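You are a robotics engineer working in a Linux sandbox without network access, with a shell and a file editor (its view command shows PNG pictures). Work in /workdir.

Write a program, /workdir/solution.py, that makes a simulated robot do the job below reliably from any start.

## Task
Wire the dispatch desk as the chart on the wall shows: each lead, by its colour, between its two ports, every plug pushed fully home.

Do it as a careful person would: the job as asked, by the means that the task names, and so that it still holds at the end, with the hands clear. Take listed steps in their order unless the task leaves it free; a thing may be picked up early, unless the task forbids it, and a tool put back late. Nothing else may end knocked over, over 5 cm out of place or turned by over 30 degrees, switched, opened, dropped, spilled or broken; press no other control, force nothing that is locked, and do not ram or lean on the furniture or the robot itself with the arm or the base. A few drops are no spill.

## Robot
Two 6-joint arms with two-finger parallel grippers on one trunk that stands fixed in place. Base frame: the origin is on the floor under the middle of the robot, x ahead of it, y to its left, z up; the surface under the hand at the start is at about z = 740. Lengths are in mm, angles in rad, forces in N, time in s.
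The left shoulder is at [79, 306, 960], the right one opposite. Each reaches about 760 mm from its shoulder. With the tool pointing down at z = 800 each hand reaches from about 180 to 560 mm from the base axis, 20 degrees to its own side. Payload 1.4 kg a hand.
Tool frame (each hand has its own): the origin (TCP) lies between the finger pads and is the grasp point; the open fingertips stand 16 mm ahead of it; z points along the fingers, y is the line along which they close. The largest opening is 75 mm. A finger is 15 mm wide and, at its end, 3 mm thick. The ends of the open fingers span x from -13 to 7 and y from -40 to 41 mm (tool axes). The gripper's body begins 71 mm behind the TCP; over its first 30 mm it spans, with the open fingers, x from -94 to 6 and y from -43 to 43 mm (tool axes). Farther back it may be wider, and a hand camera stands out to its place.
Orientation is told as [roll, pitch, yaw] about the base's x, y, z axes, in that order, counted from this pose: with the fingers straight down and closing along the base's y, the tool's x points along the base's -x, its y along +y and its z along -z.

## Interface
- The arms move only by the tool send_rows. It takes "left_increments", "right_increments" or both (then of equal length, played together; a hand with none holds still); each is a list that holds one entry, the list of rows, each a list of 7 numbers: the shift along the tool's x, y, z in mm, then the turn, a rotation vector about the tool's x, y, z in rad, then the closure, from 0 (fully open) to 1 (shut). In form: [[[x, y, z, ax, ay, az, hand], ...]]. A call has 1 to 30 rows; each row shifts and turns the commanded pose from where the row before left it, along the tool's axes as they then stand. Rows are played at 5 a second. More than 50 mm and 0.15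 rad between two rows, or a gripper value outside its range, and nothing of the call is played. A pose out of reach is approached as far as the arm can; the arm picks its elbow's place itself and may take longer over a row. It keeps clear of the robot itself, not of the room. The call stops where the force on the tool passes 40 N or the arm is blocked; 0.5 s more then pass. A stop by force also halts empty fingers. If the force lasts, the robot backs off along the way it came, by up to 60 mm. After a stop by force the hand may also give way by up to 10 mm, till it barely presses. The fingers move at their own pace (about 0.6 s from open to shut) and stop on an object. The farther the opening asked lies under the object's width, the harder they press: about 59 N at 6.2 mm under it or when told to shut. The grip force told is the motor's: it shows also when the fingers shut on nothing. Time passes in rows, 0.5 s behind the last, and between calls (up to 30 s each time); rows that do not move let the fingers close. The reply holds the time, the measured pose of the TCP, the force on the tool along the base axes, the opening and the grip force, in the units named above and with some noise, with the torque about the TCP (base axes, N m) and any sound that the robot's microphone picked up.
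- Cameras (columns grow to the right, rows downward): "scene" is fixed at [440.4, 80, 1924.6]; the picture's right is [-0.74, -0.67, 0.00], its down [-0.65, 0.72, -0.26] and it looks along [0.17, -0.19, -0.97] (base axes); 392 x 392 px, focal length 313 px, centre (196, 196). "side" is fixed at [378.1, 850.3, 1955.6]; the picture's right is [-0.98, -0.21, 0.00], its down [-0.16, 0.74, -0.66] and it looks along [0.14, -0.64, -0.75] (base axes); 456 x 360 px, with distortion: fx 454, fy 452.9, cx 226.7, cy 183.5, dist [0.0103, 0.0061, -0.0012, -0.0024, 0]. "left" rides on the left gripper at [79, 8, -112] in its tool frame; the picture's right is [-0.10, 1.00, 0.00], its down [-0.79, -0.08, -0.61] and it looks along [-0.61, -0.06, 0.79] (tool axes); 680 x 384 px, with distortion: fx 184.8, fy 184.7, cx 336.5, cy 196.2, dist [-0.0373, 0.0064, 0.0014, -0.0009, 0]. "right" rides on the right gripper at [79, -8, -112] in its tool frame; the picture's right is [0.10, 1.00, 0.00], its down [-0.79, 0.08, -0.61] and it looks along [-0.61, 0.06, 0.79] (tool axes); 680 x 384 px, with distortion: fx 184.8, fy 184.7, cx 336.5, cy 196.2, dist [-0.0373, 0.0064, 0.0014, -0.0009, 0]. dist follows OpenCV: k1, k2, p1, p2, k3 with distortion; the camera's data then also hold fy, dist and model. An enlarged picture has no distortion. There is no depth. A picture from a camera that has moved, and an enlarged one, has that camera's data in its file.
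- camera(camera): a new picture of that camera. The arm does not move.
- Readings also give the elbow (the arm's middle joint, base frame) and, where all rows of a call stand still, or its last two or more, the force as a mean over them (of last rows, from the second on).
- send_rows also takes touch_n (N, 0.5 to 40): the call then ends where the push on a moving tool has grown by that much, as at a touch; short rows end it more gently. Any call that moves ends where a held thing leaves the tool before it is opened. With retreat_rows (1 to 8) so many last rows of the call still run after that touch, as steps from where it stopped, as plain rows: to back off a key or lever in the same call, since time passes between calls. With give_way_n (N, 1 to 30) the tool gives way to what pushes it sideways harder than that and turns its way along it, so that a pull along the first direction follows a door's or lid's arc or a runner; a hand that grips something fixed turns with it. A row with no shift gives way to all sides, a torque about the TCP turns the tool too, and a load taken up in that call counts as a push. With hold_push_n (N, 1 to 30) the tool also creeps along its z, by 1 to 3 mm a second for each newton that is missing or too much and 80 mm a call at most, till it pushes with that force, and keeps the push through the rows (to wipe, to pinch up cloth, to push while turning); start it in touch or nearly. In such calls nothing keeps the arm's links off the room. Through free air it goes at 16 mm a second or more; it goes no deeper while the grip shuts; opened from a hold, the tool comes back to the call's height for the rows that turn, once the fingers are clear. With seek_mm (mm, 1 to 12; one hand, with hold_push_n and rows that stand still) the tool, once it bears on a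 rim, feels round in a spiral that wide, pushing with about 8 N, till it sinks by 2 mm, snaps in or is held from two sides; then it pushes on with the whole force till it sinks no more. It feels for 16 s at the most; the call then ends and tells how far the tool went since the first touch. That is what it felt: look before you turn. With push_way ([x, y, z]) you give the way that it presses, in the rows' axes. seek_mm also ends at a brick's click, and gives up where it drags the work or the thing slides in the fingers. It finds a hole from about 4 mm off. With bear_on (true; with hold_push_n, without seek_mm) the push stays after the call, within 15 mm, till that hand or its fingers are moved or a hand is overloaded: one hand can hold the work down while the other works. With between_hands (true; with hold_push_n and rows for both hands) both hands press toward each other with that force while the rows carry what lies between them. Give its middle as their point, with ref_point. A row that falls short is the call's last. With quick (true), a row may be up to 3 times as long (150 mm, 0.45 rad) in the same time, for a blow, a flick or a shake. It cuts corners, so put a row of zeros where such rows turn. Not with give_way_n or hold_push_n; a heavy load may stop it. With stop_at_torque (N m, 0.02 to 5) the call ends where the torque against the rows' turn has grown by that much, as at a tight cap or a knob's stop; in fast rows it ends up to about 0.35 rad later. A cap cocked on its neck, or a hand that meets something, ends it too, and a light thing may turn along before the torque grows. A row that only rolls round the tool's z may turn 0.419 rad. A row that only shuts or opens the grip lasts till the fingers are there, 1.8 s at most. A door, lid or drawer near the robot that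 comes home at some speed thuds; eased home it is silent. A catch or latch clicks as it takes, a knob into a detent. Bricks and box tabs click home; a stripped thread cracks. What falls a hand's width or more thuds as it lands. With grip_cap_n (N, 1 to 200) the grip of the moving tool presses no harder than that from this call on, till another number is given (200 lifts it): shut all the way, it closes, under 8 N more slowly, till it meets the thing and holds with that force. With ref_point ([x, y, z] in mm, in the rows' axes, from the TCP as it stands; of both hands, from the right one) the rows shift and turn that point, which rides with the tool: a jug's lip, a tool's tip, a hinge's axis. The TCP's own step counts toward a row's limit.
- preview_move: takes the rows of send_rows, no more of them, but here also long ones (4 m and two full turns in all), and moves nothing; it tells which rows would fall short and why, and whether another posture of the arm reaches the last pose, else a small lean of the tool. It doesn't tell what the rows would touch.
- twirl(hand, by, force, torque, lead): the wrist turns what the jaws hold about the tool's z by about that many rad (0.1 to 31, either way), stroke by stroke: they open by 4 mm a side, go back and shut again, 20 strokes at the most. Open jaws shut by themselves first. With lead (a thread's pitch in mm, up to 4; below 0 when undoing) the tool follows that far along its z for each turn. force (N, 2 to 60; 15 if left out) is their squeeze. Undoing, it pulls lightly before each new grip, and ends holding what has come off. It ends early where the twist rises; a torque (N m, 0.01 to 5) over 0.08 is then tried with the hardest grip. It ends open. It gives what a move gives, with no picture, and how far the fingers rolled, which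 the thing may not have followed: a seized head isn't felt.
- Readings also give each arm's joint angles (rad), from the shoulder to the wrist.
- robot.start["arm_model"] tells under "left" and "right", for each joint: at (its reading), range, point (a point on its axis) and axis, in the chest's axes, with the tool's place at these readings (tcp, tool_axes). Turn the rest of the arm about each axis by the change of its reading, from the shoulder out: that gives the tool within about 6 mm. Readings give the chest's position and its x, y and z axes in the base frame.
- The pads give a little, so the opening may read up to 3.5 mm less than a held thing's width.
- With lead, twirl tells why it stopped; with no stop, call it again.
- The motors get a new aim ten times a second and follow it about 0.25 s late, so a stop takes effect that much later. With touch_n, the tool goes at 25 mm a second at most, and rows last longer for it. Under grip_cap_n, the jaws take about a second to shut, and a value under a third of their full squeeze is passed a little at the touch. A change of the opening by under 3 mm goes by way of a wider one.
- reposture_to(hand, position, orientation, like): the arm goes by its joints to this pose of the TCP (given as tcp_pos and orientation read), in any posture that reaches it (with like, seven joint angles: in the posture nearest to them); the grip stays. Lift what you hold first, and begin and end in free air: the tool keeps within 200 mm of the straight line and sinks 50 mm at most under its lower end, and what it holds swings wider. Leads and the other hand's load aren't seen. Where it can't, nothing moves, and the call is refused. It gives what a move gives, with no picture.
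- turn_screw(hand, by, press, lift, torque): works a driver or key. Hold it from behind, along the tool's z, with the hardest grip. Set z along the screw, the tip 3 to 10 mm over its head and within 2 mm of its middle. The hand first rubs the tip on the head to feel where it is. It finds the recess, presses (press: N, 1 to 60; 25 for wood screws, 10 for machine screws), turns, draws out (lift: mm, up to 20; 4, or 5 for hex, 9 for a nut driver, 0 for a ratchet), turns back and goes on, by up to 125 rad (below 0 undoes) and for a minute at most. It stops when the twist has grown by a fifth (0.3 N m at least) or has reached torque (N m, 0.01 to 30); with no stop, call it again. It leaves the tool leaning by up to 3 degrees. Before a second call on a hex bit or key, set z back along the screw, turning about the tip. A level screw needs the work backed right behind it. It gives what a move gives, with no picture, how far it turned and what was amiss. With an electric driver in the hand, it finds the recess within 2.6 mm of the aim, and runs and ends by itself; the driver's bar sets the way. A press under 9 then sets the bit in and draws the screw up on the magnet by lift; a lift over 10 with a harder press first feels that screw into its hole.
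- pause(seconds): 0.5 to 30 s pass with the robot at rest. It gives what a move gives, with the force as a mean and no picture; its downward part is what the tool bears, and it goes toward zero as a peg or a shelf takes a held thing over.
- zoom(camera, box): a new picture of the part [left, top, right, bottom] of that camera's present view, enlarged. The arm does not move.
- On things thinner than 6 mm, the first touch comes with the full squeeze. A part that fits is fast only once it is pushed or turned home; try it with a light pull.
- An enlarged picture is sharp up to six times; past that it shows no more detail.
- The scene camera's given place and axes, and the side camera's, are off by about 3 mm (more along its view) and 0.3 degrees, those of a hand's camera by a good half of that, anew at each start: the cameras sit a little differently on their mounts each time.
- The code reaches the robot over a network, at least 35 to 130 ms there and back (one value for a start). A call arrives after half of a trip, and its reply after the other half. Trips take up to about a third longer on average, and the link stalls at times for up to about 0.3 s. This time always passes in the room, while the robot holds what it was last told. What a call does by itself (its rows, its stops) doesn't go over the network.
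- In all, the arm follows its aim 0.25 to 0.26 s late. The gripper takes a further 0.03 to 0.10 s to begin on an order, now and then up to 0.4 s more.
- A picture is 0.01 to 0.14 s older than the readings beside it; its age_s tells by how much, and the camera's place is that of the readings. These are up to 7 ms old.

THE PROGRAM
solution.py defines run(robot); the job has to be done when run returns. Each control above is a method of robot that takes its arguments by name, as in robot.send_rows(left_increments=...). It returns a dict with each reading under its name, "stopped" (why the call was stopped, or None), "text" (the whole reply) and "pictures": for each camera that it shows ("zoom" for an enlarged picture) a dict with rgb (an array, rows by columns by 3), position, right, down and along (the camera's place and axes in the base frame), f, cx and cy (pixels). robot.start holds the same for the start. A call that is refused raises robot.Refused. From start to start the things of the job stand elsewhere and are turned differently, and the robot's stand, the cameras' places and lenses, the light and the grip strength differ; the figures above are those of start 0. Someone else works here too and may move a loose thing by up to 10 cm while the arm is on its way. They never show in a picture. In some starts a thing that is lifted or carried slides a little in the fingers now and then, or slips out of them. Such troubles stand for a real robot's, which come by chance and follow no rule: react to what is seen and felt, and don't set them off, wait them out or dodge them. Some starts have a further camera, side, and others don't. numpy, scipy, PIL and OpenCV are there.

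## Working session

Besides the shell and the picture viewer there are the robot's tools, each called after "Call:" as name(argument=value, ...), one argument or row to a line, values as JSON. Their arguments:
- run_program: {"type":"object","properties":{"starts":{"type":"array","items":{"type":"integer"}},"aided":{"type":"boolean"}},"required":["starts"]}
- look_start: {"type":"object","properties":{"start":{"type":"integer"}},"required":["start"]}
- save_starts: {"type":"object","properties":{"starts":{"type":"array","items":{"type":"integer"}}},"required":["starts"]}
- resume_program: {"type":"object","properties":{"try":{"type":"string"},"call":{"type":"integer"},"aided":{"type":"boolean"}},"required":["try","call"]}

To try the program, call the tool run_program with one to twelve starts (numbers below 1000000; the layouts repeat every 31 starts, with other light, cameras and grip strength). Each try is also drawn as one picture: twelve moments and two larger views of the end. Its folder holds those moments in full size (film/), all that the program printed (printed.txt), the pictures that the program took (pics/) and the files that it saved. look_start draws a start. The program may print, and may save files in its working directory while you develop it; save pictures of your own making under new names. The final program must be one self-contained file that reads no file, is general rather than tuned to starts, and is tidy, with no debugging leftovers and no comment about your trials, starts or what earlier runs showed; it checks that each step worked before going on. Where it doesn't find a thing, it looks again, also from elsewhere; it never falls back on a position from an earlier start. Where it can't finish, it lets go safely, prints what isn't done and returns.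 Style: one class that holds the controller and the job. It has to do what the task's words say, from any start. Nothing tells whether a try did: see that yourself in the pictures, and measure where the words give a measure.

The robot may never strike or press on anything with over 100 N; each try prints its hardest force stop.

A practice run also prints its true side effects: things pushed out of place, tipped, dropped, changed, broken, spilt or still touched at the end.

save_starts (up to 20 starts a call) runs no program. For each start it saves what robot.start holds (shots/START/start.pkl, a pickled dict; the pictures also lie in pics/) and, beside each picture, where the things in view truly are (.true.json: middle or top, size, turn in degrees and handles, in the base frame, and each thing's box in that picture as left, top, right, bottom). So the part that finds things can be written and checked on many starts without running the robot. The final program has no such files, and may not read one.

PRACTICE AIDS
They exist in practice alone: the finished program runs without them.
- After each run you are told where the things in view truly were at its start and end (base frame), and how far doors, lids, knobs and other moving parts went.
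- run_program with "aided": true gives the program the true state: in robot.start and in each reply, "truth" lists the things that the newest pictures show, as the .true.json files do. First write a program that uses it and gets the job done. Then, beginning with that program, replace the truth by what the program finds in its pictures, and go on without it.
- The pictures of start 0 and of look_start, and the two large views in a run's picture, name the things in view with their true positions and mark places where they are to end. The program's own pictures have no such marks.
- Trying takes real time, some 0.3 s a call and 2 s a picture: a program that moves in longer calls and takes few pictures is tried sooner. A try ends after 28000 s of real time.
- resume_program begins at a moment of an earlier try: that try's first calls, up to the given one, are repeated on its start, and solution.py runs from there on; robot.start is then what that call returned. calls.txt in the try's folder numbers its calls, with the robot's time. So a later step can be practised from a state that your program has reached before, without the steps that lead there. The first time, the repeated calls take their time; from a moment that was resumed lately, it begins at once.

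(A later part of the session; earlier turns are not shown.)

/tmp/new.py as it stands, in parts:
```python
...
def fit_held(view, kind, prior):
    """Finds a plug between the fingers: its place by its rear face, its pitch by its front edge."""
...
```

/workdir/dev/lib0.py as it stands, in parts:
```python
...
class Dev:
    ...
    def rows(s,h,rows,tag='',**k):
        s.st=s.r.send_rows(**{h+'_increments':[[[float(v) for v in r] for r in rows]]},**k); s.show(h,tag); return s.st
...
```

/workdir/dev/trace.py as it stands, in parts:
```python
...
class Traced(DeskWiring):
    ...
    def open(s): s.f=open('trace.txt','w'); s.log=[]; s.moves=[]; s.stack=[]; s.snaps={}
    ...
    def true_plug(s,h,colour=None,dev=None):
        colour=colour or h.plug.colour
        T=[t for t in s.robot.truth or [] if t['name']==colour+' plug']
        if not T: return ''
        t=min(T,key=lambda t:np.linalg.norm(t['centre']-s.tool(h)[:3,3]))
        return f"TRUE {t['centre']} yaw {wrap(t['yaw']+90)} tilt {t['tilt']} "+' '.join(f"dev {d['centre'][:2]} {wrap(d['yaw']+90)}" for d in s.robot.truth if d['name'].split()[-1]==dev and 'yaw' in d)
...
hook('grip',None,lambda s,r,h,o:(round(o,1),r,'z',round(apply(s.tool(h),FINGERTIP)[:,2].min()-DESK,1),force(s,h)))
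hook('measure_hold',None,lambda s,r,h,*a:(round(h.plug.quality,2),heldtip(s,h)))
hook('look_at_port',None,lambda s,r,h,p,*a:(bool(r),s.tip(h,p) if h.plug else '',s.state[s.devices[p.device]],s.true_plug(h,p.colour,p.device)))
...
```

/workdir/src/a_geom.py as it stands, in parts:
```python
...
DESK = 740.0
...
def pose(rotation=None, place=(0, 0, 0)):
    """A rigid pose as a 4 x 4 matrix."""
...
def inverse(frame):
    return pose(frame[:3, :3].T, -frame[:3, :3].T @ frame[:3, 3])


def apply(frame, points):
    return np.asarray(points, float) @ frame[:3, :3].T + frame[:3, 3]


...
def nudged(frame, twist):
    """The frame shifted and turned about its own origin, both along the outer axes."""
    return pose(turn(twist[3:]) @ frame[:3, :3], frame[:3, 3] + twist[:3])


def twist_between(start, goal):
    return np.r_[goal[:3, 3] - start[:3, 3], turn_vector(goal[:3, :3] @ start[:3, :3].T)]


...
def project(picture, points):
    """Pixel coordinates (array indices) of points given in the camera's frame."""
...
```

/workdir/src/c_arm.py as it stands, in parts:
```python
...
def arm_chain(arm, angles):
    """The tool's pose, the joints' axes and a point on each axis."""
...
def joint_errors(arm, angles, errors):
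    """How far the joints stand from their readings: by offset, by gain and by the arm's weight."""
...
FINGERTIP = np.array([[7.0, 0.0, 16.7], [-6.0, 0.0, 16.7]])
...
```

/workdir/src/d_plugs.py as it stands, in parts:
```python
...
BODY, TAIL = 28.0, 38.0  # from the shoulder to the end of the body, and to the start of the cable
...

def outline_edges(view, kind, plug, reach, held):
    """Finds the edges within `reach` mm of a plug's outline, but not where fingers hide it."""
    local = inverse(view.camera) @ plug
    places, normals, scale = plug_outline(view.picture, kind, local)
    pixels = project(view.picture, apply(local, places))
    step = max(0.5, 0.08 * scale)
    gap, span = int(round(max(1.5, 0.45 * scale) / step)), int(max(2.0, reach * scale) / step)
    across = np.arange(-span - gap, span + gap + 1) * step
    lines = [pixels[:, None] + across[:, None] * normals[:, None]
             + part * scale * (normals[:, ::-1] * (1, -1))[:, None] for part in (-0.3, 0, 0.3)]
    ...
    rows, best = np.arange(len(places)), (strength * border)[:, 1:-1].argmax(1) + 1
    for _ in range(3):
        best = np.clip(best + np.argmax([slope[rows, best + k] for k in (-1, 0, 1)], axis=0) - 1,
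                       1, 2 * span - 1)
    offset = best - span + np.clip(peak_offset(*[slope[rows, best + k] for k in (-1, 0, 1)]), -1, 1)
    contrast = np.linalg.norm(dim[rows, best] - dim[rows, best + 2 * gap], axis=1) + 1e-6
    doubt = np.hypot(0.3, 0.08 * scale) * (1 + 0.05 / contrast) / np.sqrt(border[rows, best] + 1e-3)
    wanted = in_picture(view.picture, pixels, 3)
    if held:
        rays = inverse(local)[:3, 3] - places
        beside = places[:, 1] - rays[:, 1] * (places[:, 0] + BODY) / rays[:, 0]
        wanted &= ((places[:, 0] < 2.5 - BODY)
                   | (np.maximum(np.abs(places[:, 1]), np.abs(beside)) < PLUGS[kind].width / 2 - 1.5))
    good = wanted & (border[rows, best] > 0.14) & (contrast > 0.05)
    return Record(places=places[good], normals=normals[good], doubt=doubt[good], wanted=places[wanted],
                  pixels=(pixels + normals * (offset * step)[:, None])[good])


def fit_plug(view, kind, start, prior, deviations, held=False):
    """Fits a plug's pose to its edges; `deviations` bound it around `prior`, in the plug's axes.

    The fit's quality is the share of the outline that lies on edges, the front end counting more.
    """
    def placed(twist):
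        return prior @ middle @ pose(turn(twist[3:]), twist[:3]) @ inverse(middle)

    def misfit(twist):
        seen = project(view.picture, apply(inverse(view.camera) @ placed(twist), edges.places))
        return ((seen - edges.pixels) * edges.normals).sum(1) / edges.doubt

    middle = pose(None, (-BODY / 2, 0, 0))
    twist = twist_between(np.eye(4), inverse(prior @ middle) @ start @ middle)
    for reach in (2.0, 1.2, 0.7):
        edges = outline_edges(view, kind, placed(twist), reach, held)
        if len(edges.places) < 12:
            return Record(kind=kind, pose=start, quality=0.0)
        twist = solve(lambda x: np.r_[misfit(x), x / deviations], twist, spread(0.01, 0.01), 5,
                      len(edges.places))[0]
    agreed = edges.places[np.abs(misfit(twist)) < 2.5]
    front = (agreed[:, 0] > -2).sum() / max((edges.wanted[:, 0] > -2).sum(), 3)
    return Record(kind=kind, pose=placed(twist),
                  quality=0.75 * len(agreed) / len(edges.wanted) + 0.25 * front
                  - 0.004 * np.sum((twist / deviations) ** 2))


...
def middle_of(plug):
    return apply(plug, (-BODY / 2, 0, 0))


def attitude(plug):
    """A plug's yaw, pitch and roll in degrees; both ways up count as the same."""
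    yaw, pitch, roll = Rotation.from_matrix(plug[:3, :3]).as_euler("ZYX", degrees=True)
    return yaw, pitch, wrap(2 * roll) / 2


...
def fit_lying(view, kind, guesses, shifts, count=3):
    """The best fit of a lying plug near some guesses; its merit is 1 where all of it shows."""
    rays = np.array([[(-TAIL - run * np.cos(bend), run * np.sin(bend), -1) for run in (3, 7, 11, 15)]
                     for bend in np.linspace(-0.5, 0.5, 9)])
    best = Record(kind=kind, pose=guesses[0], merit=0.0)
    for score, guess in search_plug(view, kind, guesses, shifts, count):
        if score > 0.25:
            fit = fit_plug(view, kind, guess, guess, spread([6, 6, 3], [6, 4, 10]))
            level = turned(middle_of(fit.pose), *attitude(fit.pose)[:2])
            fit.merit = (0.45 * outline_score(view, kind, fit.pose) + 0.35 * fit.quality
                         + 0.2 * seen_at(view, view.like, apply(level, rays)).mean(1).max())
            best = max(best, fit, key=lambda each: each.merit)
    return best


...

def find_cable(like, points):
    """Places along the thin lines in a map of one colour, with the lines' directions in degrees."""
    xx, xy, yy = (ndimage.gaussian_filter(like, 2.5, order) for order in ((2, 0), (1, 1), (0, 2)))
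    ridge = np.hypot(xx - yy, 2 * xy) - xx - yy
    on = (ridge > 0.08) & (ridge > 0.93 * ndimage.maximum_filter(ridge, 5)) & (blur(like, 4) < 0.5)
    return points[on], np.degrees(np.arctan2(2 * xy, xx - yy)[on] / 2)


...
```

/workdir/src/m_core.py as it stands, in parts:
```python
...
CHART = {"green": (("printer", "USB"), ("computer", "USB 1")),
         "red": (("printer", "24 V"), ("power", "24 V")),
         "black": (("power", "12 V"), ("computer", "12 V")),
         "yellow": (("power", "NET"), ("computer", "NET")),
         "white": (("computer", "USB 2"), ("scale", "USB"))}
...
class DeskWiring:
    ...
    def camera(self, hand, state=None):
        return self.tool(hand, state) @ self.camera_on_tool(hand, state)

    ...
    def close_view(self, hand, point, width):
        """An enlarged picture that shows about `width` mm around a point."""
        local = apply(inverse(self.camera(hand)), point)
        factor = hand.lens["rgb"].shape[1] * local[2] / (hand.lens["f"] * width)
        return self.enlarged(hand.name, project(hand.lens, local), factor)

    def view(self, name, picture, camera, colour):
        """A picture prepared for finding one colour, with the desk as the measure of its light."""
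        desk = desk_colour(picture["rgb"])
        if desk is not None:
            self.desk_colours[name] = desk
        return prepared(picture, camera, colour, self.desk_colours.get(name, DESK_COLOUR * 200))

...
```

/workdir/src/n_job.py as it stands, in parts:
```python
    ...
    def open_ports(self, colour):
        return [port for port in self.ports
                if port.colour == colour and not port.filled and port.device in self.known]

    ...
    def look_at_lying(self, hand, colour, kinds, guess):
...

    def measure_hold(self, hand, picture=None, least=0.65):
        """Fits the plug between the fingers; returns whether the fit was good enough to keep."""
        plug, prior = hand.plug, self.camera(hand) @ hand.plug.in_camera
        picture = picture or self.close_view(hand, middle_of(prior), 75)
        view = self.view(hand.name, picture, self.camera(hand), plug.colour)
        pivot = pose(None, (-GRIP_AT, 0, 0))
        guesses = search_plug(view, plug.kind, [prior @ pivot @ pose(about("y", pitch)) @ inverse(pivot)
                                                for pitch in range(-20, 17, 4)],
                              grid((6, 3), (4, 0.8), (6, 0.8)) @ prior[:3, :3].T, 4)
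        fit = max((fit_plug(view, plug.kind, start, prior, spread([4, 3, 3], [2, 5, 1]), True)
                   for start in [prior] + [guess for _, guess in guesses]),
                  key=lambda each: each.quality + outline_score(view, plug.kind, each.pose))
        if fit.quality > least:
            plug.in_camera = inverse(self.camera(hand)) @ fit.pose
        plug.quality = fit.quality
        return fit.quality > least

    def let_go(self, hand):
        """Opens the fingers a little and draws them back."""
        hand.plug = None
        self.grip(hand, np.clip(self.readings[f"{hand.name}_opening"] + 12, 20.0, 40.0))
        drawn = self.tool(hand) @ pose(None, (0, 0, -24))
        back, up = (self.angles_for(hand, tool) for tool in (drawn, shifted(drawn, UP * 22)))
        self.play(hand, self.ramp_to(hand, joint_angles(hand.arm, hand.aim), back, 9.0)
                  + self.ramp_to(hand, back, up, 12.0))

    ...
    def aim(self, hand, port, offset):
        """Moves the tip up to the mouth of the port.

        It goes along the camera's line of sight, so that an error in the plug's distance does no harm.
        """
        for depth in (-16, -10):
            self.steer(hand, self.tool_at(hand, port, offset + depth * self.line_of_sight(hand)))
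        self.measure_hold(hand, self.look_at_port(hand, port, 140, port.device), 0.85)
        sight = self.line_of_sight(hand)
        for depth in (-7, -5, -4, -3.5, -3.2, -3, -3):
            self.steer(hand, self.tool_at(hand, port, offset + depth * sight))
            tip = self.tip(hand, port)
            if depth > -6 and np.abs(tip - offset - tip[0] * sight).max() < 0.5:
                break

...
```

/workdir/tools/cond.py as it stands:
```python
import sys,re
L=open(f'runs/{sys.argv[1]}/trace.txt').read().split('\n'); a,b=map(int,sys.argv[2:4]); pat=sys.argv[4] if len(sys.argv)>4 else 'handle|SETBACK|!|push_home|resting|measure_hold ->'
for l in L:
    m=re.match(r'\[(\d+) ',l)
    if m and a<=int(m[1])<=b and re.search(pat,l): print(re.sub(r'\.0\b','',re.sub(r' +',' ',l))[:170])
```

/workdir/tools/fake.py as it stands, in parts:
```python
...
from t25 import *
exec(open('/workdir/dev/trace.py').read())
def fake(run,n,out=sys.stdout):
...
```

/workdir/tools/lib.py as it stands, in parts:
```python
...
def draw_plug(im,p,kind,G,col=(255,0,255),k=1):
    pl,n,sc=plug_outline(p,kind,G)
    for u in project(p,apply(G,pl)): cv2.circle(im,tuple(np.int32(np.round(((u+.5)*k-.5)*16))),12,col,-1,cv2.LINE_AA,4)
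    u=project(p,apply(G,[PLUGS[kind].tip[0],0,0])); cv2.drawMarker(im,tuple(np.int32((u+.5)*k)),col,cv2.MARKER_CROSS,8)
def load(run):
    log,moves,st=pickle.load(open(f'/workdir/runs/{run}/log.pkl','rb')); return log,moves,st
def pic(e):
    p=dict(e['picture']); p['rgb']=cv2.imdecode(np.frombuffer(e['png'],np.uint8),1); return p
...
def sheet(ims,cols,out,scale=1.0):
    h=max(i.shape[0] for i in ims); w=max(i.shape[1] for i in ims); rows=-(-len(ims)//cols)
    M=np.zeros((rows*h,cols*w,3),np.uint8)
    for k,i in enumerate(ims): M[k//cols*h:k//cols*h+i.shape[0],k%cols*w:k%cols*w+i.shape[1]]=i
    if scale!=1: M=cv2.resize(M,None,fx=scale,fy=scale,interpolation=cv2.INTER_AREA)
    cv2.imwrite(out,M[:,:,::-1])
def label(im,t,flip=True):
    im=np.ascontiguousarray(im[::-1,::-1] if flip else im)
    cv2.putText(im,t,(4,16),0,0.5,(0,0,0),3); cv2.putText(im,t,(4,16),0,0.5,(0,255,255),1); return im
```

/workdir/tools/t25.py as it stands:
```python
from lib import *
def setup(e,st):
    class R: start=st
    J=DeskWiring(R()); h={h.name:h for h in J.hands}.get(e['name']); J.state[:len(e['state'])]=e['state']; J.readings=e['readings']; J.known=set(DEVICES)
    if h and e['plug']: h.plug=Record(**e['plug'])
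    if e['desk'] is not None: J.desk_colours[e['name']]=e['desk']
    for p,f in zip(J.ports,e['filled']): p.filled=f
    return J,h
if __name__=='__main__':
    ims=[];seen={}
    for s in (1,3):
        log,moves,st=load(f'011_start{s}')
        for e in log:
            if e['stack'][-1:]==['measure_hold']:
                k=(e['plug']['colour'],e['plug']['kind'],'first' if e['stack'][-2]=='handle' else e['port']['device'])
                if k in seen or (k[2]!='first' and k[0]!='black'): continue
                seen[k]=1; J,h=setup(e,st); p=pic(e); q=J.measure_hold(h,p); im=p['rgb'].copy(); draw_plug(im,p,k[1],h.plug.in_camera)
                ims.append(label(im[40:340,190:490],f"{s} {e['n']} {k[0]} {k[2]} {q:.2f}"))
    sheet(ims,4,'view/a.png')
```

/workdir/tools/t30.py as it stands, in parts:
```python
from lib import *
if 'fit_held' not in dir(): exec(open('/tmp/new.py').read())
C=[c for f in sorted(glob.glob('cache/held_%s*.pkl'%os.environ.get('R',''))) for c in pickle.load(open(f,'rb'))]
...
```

View /workdir/view/a.png

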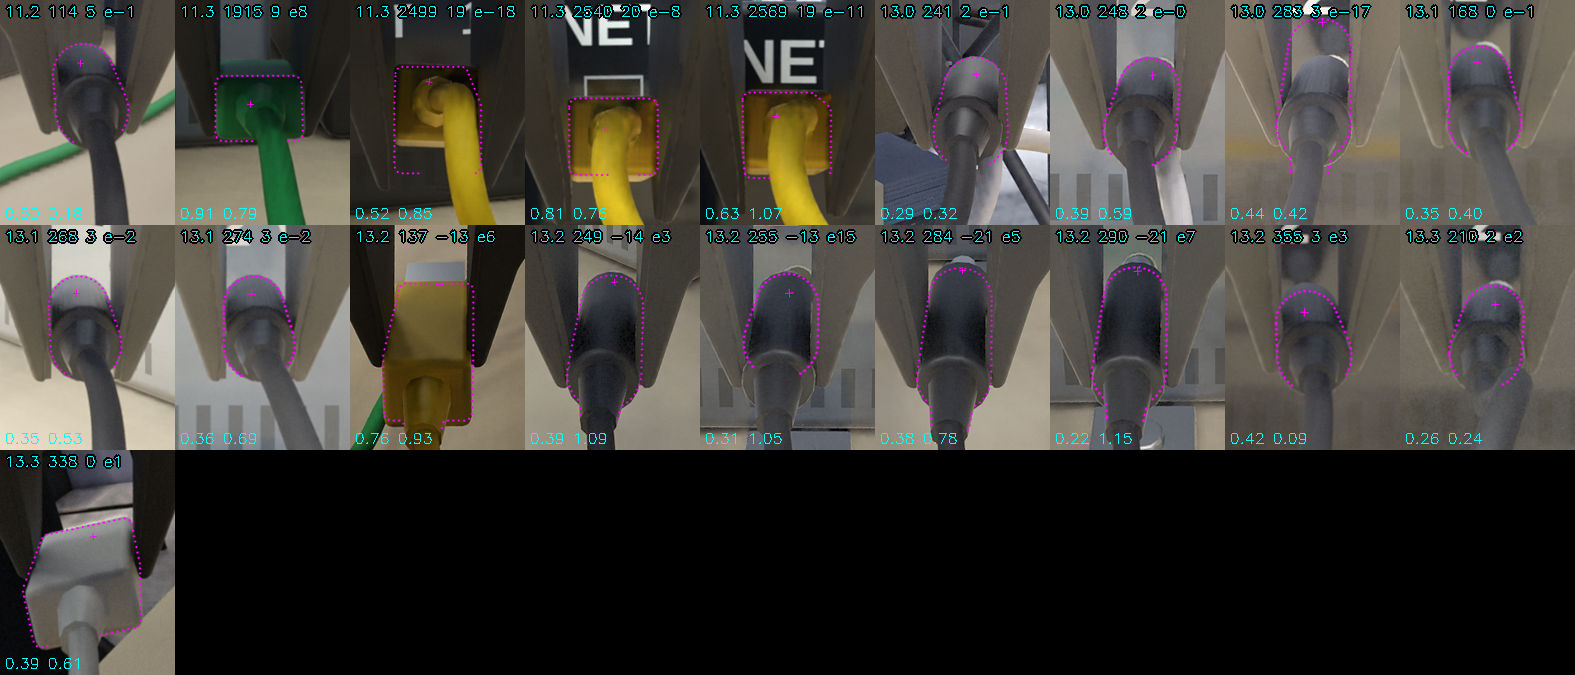

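```bash
cd /workdir && python - <<'EOF'
p='src/d_plugs.py'; s=open(p).read()
s=s.replace('''def outline_edges(view, kind, plug, reach, held):
    """Finds the edges within `reach` mm of a plug's outline, but not where fingers hide it."""''','''def outline_edges(view, kind, plug, reach):
    """Finds the edges within `reach` mm of a plug's outline."""''')
a=s.index('    if held:\n'); b=s.index('    good = wanted')
s=s[:a]+s[b:]
s=s.replace('def fit_plug(view, kind, start, prior, deviations, held=False):','def fit_plug(view, kind, prior, deviations):')
s=s.replace('''    middle = pose(None, (-BODY / 2, 0, 0))
    twist = twist_between(np.eye(4), inverse(prior @ middle) @ start @ middle)
''','''    middle, twist = pose(None, (-BODY / 2, 0, 0)), np.zeros(6)
''').replace('placed(twist), reach, held)','placed(twist), reach)').replace('pose=start, quality','pose=prior, quality').replace('fit_plug(view, kind, guess, guess,','fit_plug(view, kind, guess,')
s=s.replace('def find_cable(',open('/tmp/new.py').read()+'\n\ndef find_cable(')
open(p,'w').write(s)
p='src/n_job.py'; s=open(p).read()
a=s.index('    def measure_hold('); b=s.index('    def let_go(')
s=s[:a]+'''    def measure_hold(self, hand, picture=None, least=0.6):
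        """Fits the plug between the fingers, and keeps that fit if it scores well enough."""
        plug, prior = hand.plug, self.camera(hand) @ hand.plug.in_camera
        picture = picture or self.close_view(hand, middle_of(prior), 75)
        fit = fit_held(self.view(hand.name, picture, self.camera(hand), plug.colour), plug.kind, prior)
        if fit.score > least:
            plug.in_camera = inverse(self.camera(hand)) @ fit.pose
        return fit.score

'''+s[b:]
s=s.replace("port.device), 0.85)","port.device), 1.15)")
open(p,'w').write(s)
p='dev/trace.py'; s=open(p).read()
s=s.replace("round(h.plug.quality,2)","round(r,2)")
open(p,'w').write(s)
EOF
cat > tools/hover.py <<'EOF'
# hover fits vs truth
from t25 import *
ims=[]; rows=[]
for run in sys.argv[1:]:
    log,moves,st=load(run)
    for e in log:
        if e['stack'][-1]!='look_at_lying': continue
        J,h=setup(e,st); p=pic(e); J.close_view=lambda *a:p; col=e['port']['colour']
        f=J.look_at_lying(h,col,{q.kind for q in J.open_ports(col)},e['guess']); tp=true_plug(e,col,middle_of(f.pose)); y,pi,ro=attitude(f.pose)
        err=pi-(90-tp['tilt']); rows.append((col,f.merit,err,(middle_of(f.pose)-tp['centre'])[2]))
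        if abs(err)>4 or f.merit<float(os.environ.get('Q',0.88)) or (abs(ro)>10 and f.kind!='barrel' and os.environ.get('ROLL')):
            G=inverse(J.camera(h))@f.pose; u=np.int32(project(p,middle_of(G))); im=np.uint8(255*(p['rgb']/255)**0.75); draw_plug(im,p,f.kind,G)
            im=np.pad(im,((110,110),(110,110),(0,0)))[u[1]:u[1]+220,u[0]:u[0]+220]
            ims.append(label(im,f"{run[9:]} {e['n']} m{f.merit:.2f} p{pi:.0f}/{90-tp['tilt']} r{ro:.0f}"))
for col in CHART:
    R=np.array([r[1:] for r in rows if r[0]==col])
    if len(R): print(col,len(R),'median',np.median(R,0).round(2),'sd',R.std(0).round(2))
if ims: sheet(ims,7,'view/a.png')
EOF
ROLL=1 python tools/hover.py 013_start{0,1,2,3}; cat > tools/mv.py <<'EOF'
# moves between calls: mv.py RUN a b
from t25 import *
np.set_printoptions(precision=1,suppress=True,linewidth=200)
log,moves,st=load(sys.argv[1]); a,b=map(int,sys.argv[2:4])
for n,hn,stack,qa,q,F,k,op in moves:
    if a<=n<=b:
        e=[e for e in log if e['n']<=n][-1]; J,_=setup(e,st); h=J.hands[hn=='right']
        tr=lambda q: nudged(arm_chain(h.arm,q+joint_errors(h.arm,q,J.state[h.errors]))[0],J.state[h.slack])
        T,A=tr(q),tr(qa); low=lambda T:apply(T,FINGERTIP)[:,2].min()-DESK
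        print(n,hn[0],'/'.join(stack[-2:]),k,T[:3,3],f"tip {low(T):.1f} aim {low(A):.1f}",(A-T)[:2,3],np.int32((qa-q)*1000),np.array(F),op)
EOF
python tools/mv.py 013_start1 209 216;python tools/mv.py 013_start1 224 231; python tools/mv.py 013_start2 374 379;  python tools/mv.py 013_start0 361 365; python tools/mv.py 013_start0 372 378
```

```text
green 12 median [ 0.98 -0.09 -1.05] sd [0.01 1.03 1.68]
red 6 median [ 0.98 -2.87  2.08] sd [0.04 0.88 1.18]
black 14 median [ 0.88 -2.73  0.71] sd [0.04 6.57 3.41]
yellow 11 median [0.98 0.93 4.29] sd [0.02 5.45 3.95]
white 8 median [ 0.96 -0.73 -3.25] sd [0.04 1.55 1.97]
210 l descend/steer 4 [408.2 187.2 791. ] tip 33.3 aim 32.7 [1.  0.3] [ 3  4 -6  3  2  0] [-1.3  1.5 -0.5] 23.5
211 l descend/steer 3 [410.8 184.6 784.6] tip 26.9 aim 24.6 [-0.2  0.8] [ 3  6 -1 -2  4  2] [-1.  -0.3  0.8] 23.5
212 l descend/steer 3 [408.1 184.1 772. ] tip 14.2 aim 11.9 [1.3 1.9] [ 5  7 -1 -6 -1  1] [ 2.  -0.7 -1.2] 23.5
213 l descend/steer 2 [411.1 184.8 767.8] tip 10.1 aim 7.3 [-0.2  2.3] [ 3 10 -2  0 -5 -3] [0.4 1.2 1.4] 23.5
214 l descend/steer 2 [408.2 185.  763.8] tip 6.0 aim 4.9 [1.2 2.4] [ 3  9 -8  7 -8 -3] [-2.7  2.3  1.3] 23.5
215 l descend/steer 2 [408.9 186.2 762.8] tip 5.0 aim 4.6 [1.9 1.3] [  0   9 -12   8 -11  -4] [-1.5  1.   0.4] 23.5
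216 l take/grip 4 [409.3 185.9 762.6] tip 4.8 aim 4.6 [1.5 1.6] [ 3  5 -7  5 -6 -2] [-0.7  0.1  0.7] 4.6
225 l descend/steer 6 [411.1 195.5 789.1] tip 31.0 aim 30.3 [0.9 0.3] [ 2  3 -2 -2  2  2] [-1.2  0.8 -0.8] 23.7
226 l descend/steer 2 [413.5 192.8 783.6] tip 25.5 aim 23.6 [-0.8  1.3] [ 3  6 -1  1  2  4] [ 2.8 -1.5 -0.6] 23.7
227 l descend/steer 3 [411.2 194.1 771.7] tip 13.6 aim 11.3 [-0.3  1. ] [ 2  6  0 -3  1  5] [-1.6  0.1 -0.2] 23.7
228 l descend/steer 2 [411.7 193.3 766.4] tip 8.3 aim 6.5 [-0.2  1.4] [ 3  2  5 -9  1  6] [-0.2  0.5  0.5] 23.7
229 l descend/steer 2 [411.6 194.  764.6] tip 6.6 aim 5.1 [0.1 1.2] [ 4  3  1 -4  2  2] [ 1.1 -0.9  0.3] 23.7
230 l descend/steer 2 [412.4 193.  763.7] tip 5.6 aim 3.3 [-0.5  2. ] [5 7 0 0 2 1] [ 0.2 -0.4  0. ] 23.7
231 l take/grip 4 [414.3 189.5 767.6] tip 9.5 aim 3.3 [-2.5  5.5] [  4  20  -1   4 -15  -4] [-1.2  0.   1.2] 0.0
374 r take/travel 26 [274.8  33.6 804.7] tip 47.4 aim 45.0 [-1.6  0.6] [  5   5   7 -14   2  -2] [-0.2 -0.3  0.4] 39.7
376 r descend/steer 5 [271.2  25.5 781.5] tip 24.5 aim 23.3 [-0.9  0.1] [  1   3   5 -10  -2  -2] [-0.5  1.   1.2] 23.5
377 r descend/steer 2 [270.4  24.5 773.7] tip 16.6 aim 15.6 [0.1 1. ] [  0   6   2 -13  -5  -2] [ 0.  -0.5  1. ] 23.5
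378 r descend/steer 3 [271.6  26.9 768.2] tip 11.2 aim 4.9 [-0.1 -0.6] [  4  20   2 -19  11  -1] [-1.2 -2.7  5. ] 23.5
379 r take/grip 4 [272.9  30.6 770.3] tip 13.5 aim 4.9 [-1.3 -4.4] [ 5 18  3  0 25  0] [-0.7 -0.9  3.3] 0.0
361 r take/travel 16 [ 370.3 -325.8  803.7] tip 46.4 aim 45.0 [-0.5  0.3] [ 0  2  5 -9  0  2] [ 1.  -0.3  0.4] 39.7
363 r descend/steer 5 [ 381.9 -328.8  776.2] tip 19.2 aim 17.6 [-1.  -0.1] [ -1   4   5 -11  -3  -3] [0.3 0.3 1.2] 21.6
364 r descend/steer 3 [ 380.9 -329.5  766.6] tip 9.6 aim 8.8 [-0.5  0.3] [ 0  1 -3  7 -3  0] [-0.3  0.5  0.5] 21.6
365 r descend/steer 3 [ 378.9 -328.6  757.3] tip 0.3 aim 0.3 [0. 0.] [0 0 0 0 0 0] [-0.7 -0.3 -1.1] 21.6
372 r take/travel 17 [ 367.7 -322.5  804.3] tip 47.0 aim 45.0 [-1.2 -0.3] [ 2  7  0 -1  5 -2] [0.2 0.5 0.2] 39.7
374 r descend/steer 6 [ 377.2 -326.4  775.1] tip 18.0 aim 16.6 [ 0.2 -0.8] [ -3   7   5 -19  -2  -5] [-0.4  0.2  0.9] 21.6
375 r descend/steer 3 [ 379.3 -326.9  767.5] tip 10.5 aim 8.6 [-0.8 -0.9] [ -3   7  10 -26  -2  -7] [-0.4  0.4  0.7] 21.6
376 r descend/steer 3 [ 378.3 -327.2  757.2] tip 0.3 aim -2.7 [-0.8 -0.6] [ -3  12   5 -21  -4  -6] [-0.5  0.9  4.7] 21.6
377 r descend/steer 2 [ 378.4 -327.1  757. ] tip 0.1 aim -8.4 [-0.9 -0.6] [ -8  37   0 -29 -13  -1] [-7.9  4.1 16.4] 21.6
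378 r take/grip 4 [ 378.3 -327.4  757.4] tip 0.4 aim 0.4 [0. 0.] [0 0 0 0 0 0] [ 0.4  0.5 -0.4] 13.8
```

View /workdir/view/a.png

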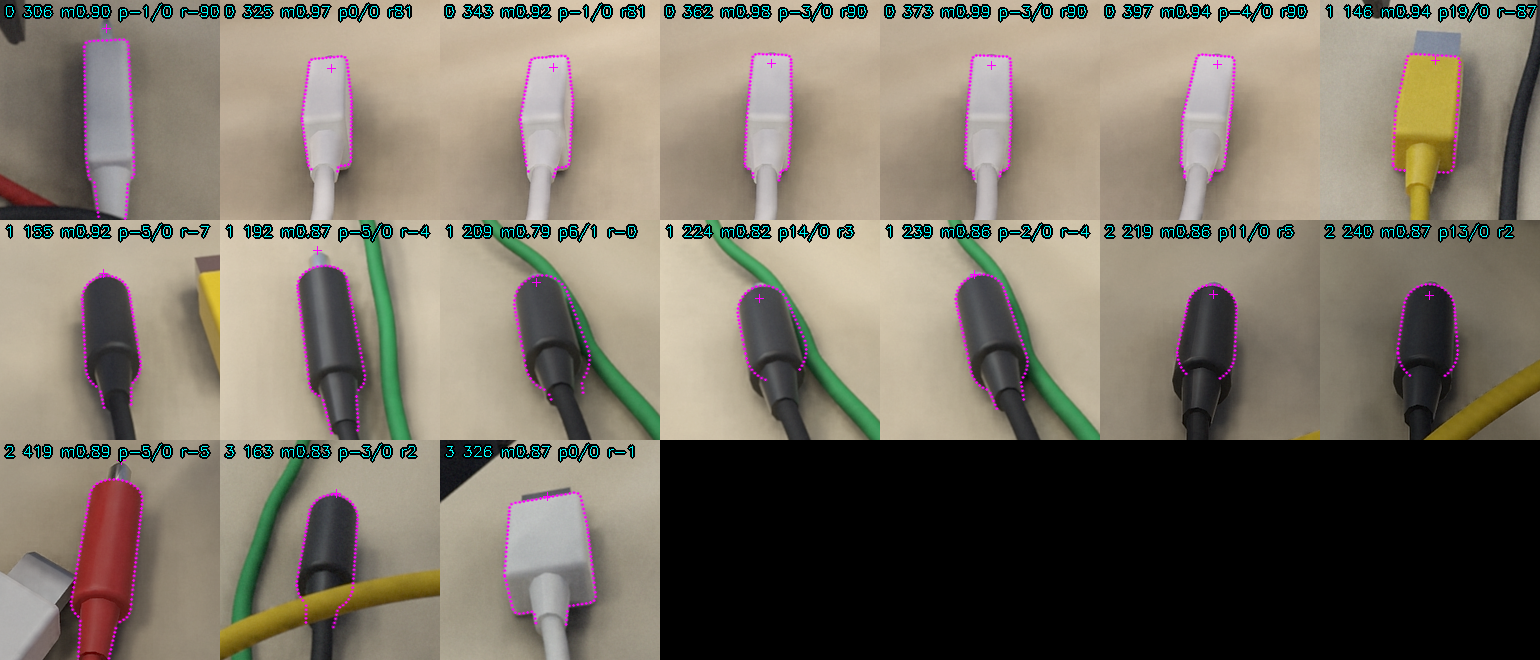

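```bash
cd /workdir && python tools/cond.py 013_start0 0 45 . | head -20; python tools/cond.py 013_start3 323 338 . ; python tools/cond.py 013_start2 436 456 .;  python tools/cond.py 013_start2 48 66 'measure|aim|feed|press'; cat > tools/pics.py <<'EOF'
from lib import *
log,moves,st=load(sys.argv[1]); ns=list(map(int,sys.argv[2:])) 
sheet([label(pic(e)['rgb'],f"{e['n']} {e['name']} {e['stack'][-1]}") for e in log if e['n'] in ns or (not ns and e['stack'][-1]=='find_devices')],3,'view/a.png',float(os.environ.get('S',0.7)))
EOF
python tools/pics.py 013_start0
```

```text
[4 9] discover -> ['power', 'printer'] cpu 7.8
[11 35] discover -> ['computer'] cpu 4.8
[16 53] discover -> [] cpu 3.7
[23 76] discover -> [] cpu 4.6
[30 98] discover -> [] cpu 4.3
[37 120] discover -> ['scale'] cpu 4.2
[41 133] find_devices -> [537.8 186.3 11.5] [530.3 33.6 0.6] [ 532.4 -141.4 0.7] [ 519.8 -310.6 -0.1] cpu 37.7
[45 137] register [537.8 186.3 11.5] [530.3 33.6 0.6] [ 532.4 -141.4 0.7] [ 519.8 -310.6 -0.1]
[45 137] register -> [538. 183.9 11.3] [530. 31.3 0.4] [ 531.4 -143.7 0.5] [ 518. -312.9 -0.3] 
[45 137] survey -> [11.1 8.6] 258 531 
[45 137] search_from_above -> yellow (net 480 -319 -86 m0.88),(net 458 -25 95 m0.91) 
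[45 137] next_grasp -> 2 
[45 137] handle yellow power ('right', 40, 0, 19, 0) 0 [458. -25.] 95
[323 482] survey -> [-5.5 8.1] 242 511 
[323 482] search_from_above -> white (usb_a 285 -183 124 m0.79),(usb_a 285 -183 124 m0.79) 
[323 482] next_grasp -> 1 
[323 482] handle white computer ('right', 40, 0, 19, 16) 84 [ 285. -183.] 124
[326 493] look_at_lying -> usb_a 0.87 [ 290.3 -186.4 747. ] [124. 0. -1.] TRUE [298, -195, 745] yaw 123 tilt 90 
[331 500] grip -> 0 16.7 z 6.1 [-1.7, -0.4, 4.8] 
[332 502] grip -> 23.7 23.6 z 6.6 [-0.7, -0.2, 5] 
[334 504] grip -> 19.5 19.8 z 11.3 [0, -0.3, -1.3] 
[336 507] grip -> 0 16.3 z 7.5 [0.7, 0, 2.7] 
[338 509] measure_hold -> 0.4 [ 25.9 -0.8 -14.8 -0. 0. 0. ] 
[436 670] survey -> [2.7 8.4] 195 460 
[436 670] search_from_above -> red (barrel 336 137 59 m0.98),(barrel 336 137 59 m0.98) 
[436 670] next_grasp -> 1 
[436 670] handle red printer ('right', 40, 0, 19, 0) 0 [336. 137.] 59
[438 678] look_at_lying -> barrel 0.99 [331.7 130.5 748.3] [61. -2. -0.] TRUE [342, 125, 746] yaw 60 tilt 90 
[444 686] grip -> 0 10.4 z 4 [-0.8, -1.1, 2] 
[446 688] measure_hold -> 0.97 [ 27.1 1.9 -11.2 0.2 1.3 0.5] 
[448 691] look_at_port -> True [-54.5 -34.9 22.2] [426.5 223.3 19. ] TRUE [382, 131, 802] yaw 17 tilt 89 dev [523, 245] 18 
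[452 696] look_at_port -> True [-10.8 1. 3.4] [427. 223.4 18.8] TRUE [412, 179, 783] yaw 17 tilt 89 dev [523, 245] 18 
[452 696] measure_hold -> 0.91 [ 26.6 1.6 -11.3 0.3 1.7 0.3] 
[456 700] resting_place -> [373. 131. 746.] [60. 0. 0.] cpu 2
[48 107] measure_hold -> 0.98 [ 24.3 -0.3 -11.3 -0.1 1.9 -0.1] 
[54 116] measure_hold -> 0.97 [ 26. 0.1 -12.4 0.5 1.2 0.8] 
[59 121] aim -> [0. 0. 0.] [-3.4 0.1 0.7] [0.4, -0.5, 0.3] TRUE [401, 238, 781] yaw 17 tilt 90 
[61 124] feed -> [ 2.2 2.1 -3. ] [-0.6, 0.8, 0.7] TRUE [406, 241, 777] yaw 17 tilt 90 dev [523, 245] 18 
[62 125] press -> F 5 [ 3.9 2.2 -3.4] [ 0.2 -0.3 0.4] [-5.3, -1.1, -0.3] TRUE [406, 241, 776] yaw 17 tilt 90 dev [523, 245] 18 
[63 125] press -> F 8 [ 4.3 2.7 -5.2] [ 0. -0. 0.1] [-6.6, -2.6, 0.4] TRUE [406, 241, 774] yaw 17 tilt 90 dev [523, 245] 18 
[64 126] press -> F 11 [ 4.6 3. -6.1] [ 0. -0. 0.1] [-10.3, -2.4, 6.1] TRUE [406, 241, 774] yaw 17 tilt 90 dev [523, 245] 18 
[65 127] press -> F 13 [ 5. 3.2 -6.4] [ 0.1 -0.1 0.1] [-12.4, -3.6, 9.7] TRUE [406, 241, 774] yaw 17 tilt 90 dev [523, 245] 18 
[66 128] press -> F 0 [ 2.5 2.3 -6.9] [-0.2 -0. -0.2] [0.1, -0.4, 2] TRUE [406, 241, 774] yaw 17 tilt 90 dev [523, 245] 18 
```

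View /workdir/view/a.png

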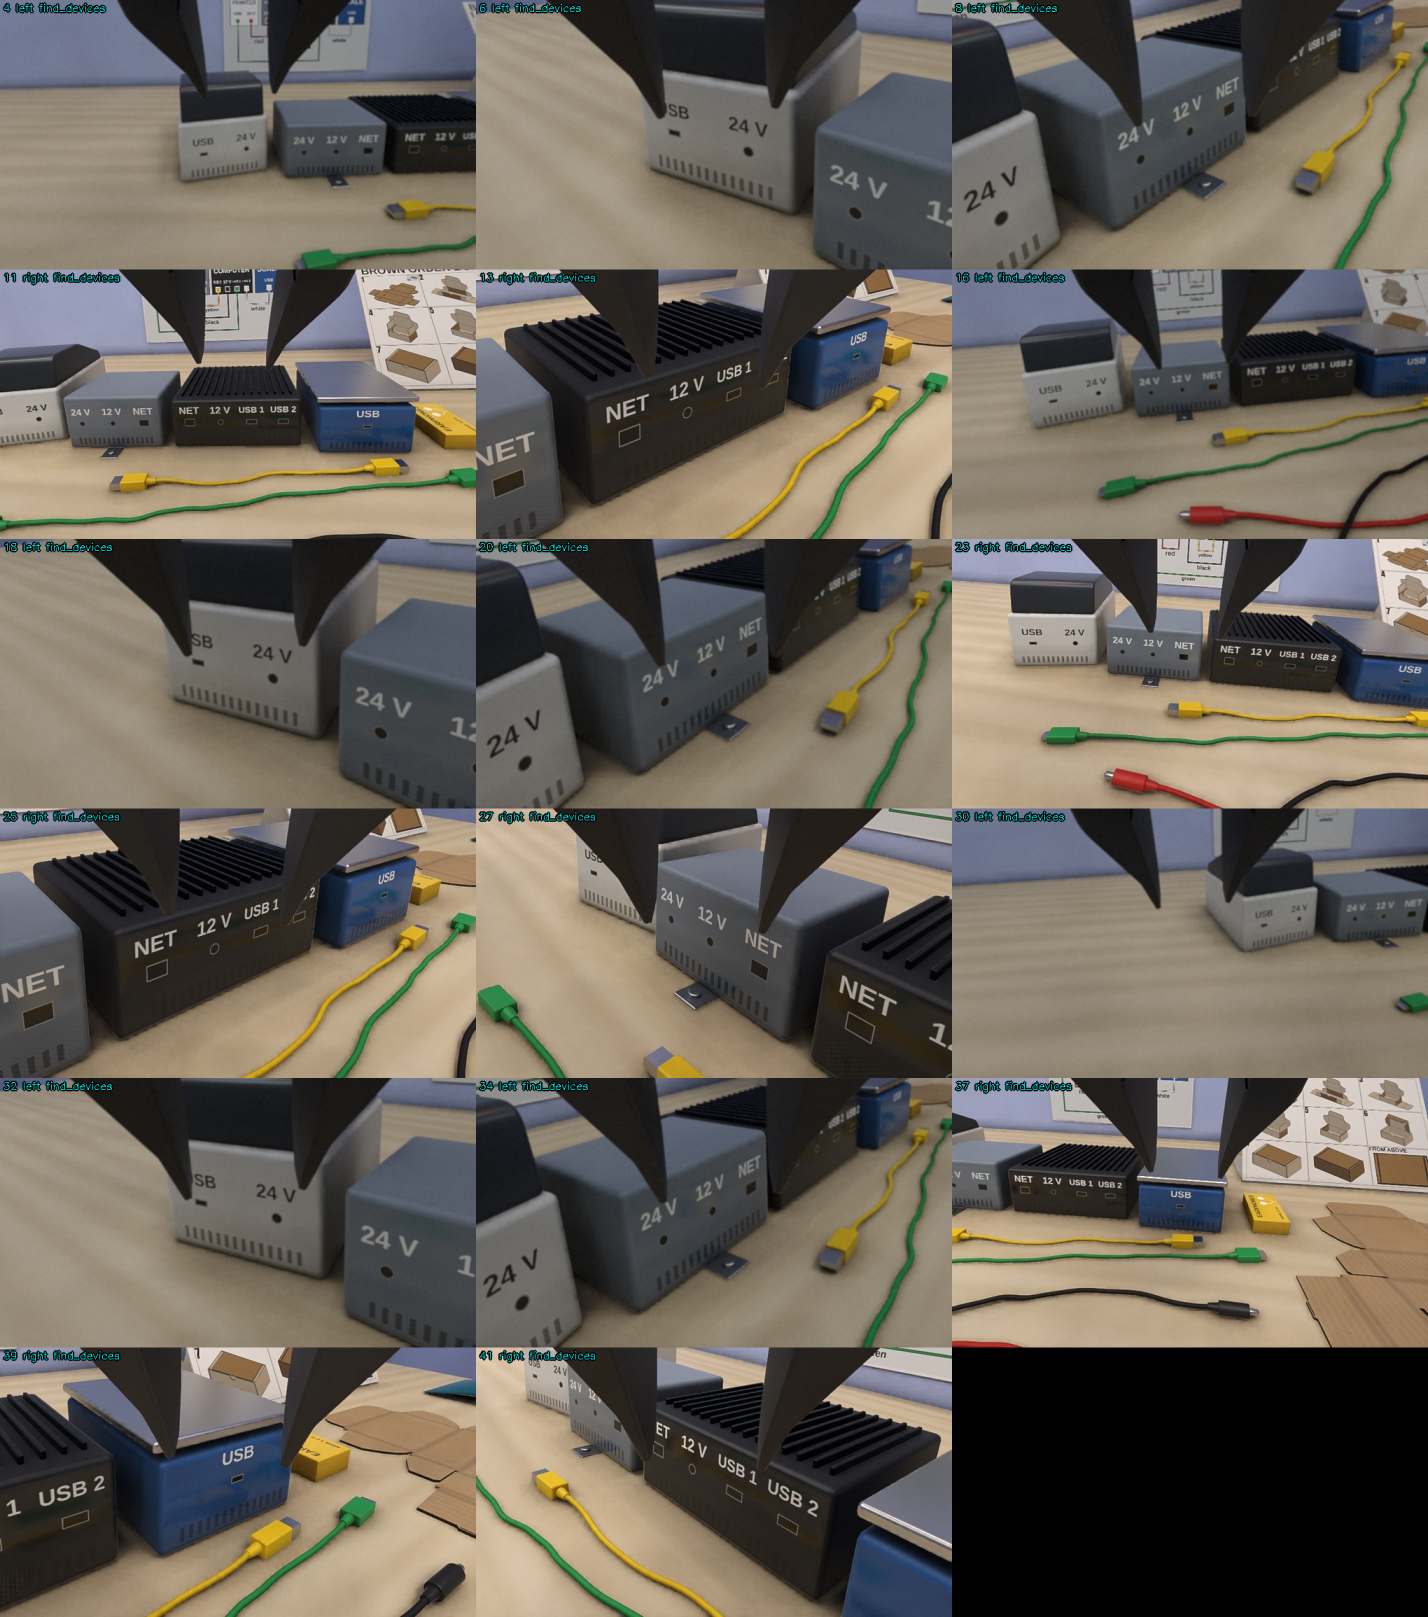

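```bash
cd /workdir && ls && wc -l src/* dev/* && cat build.sh
```

```text
__pycache__
build.sh
cache
dev
old
pics
runs
shots
solution.py
src
start0
tools
view
     130 src/a_geom.py
     205 src/b_faces.py
     114 src/c_arm.py
     347 src/d_plugs.py
     342 src/m_core.py
     634 src/n_job.py
      44 dev/exp1.py
      20 dev/exp2.py
      34 dev/exp3.py
      15 dev/exp4.py
      35 dev/exp5.py
      60 dev/exp_common.py
      70 dev/fit.pkl
      71 dev/lib0.py
     193 dev/obs.pkl
      86 dev/stiff.pkl
   16338 dev/tex.pkl
      91 dev/trace.py
   18829 total
#!/bin/bash
cd /workdir
if [ "$1" = dev ]; then cat src/*.py dev/trace.py $2 > solution.py; else cat src/*.py > solution.py; printf '\n\ndef run(robot):\n    DeskWiring(robot).run()\n' >> solution.py; fi
python -m py_compile solution.py
```

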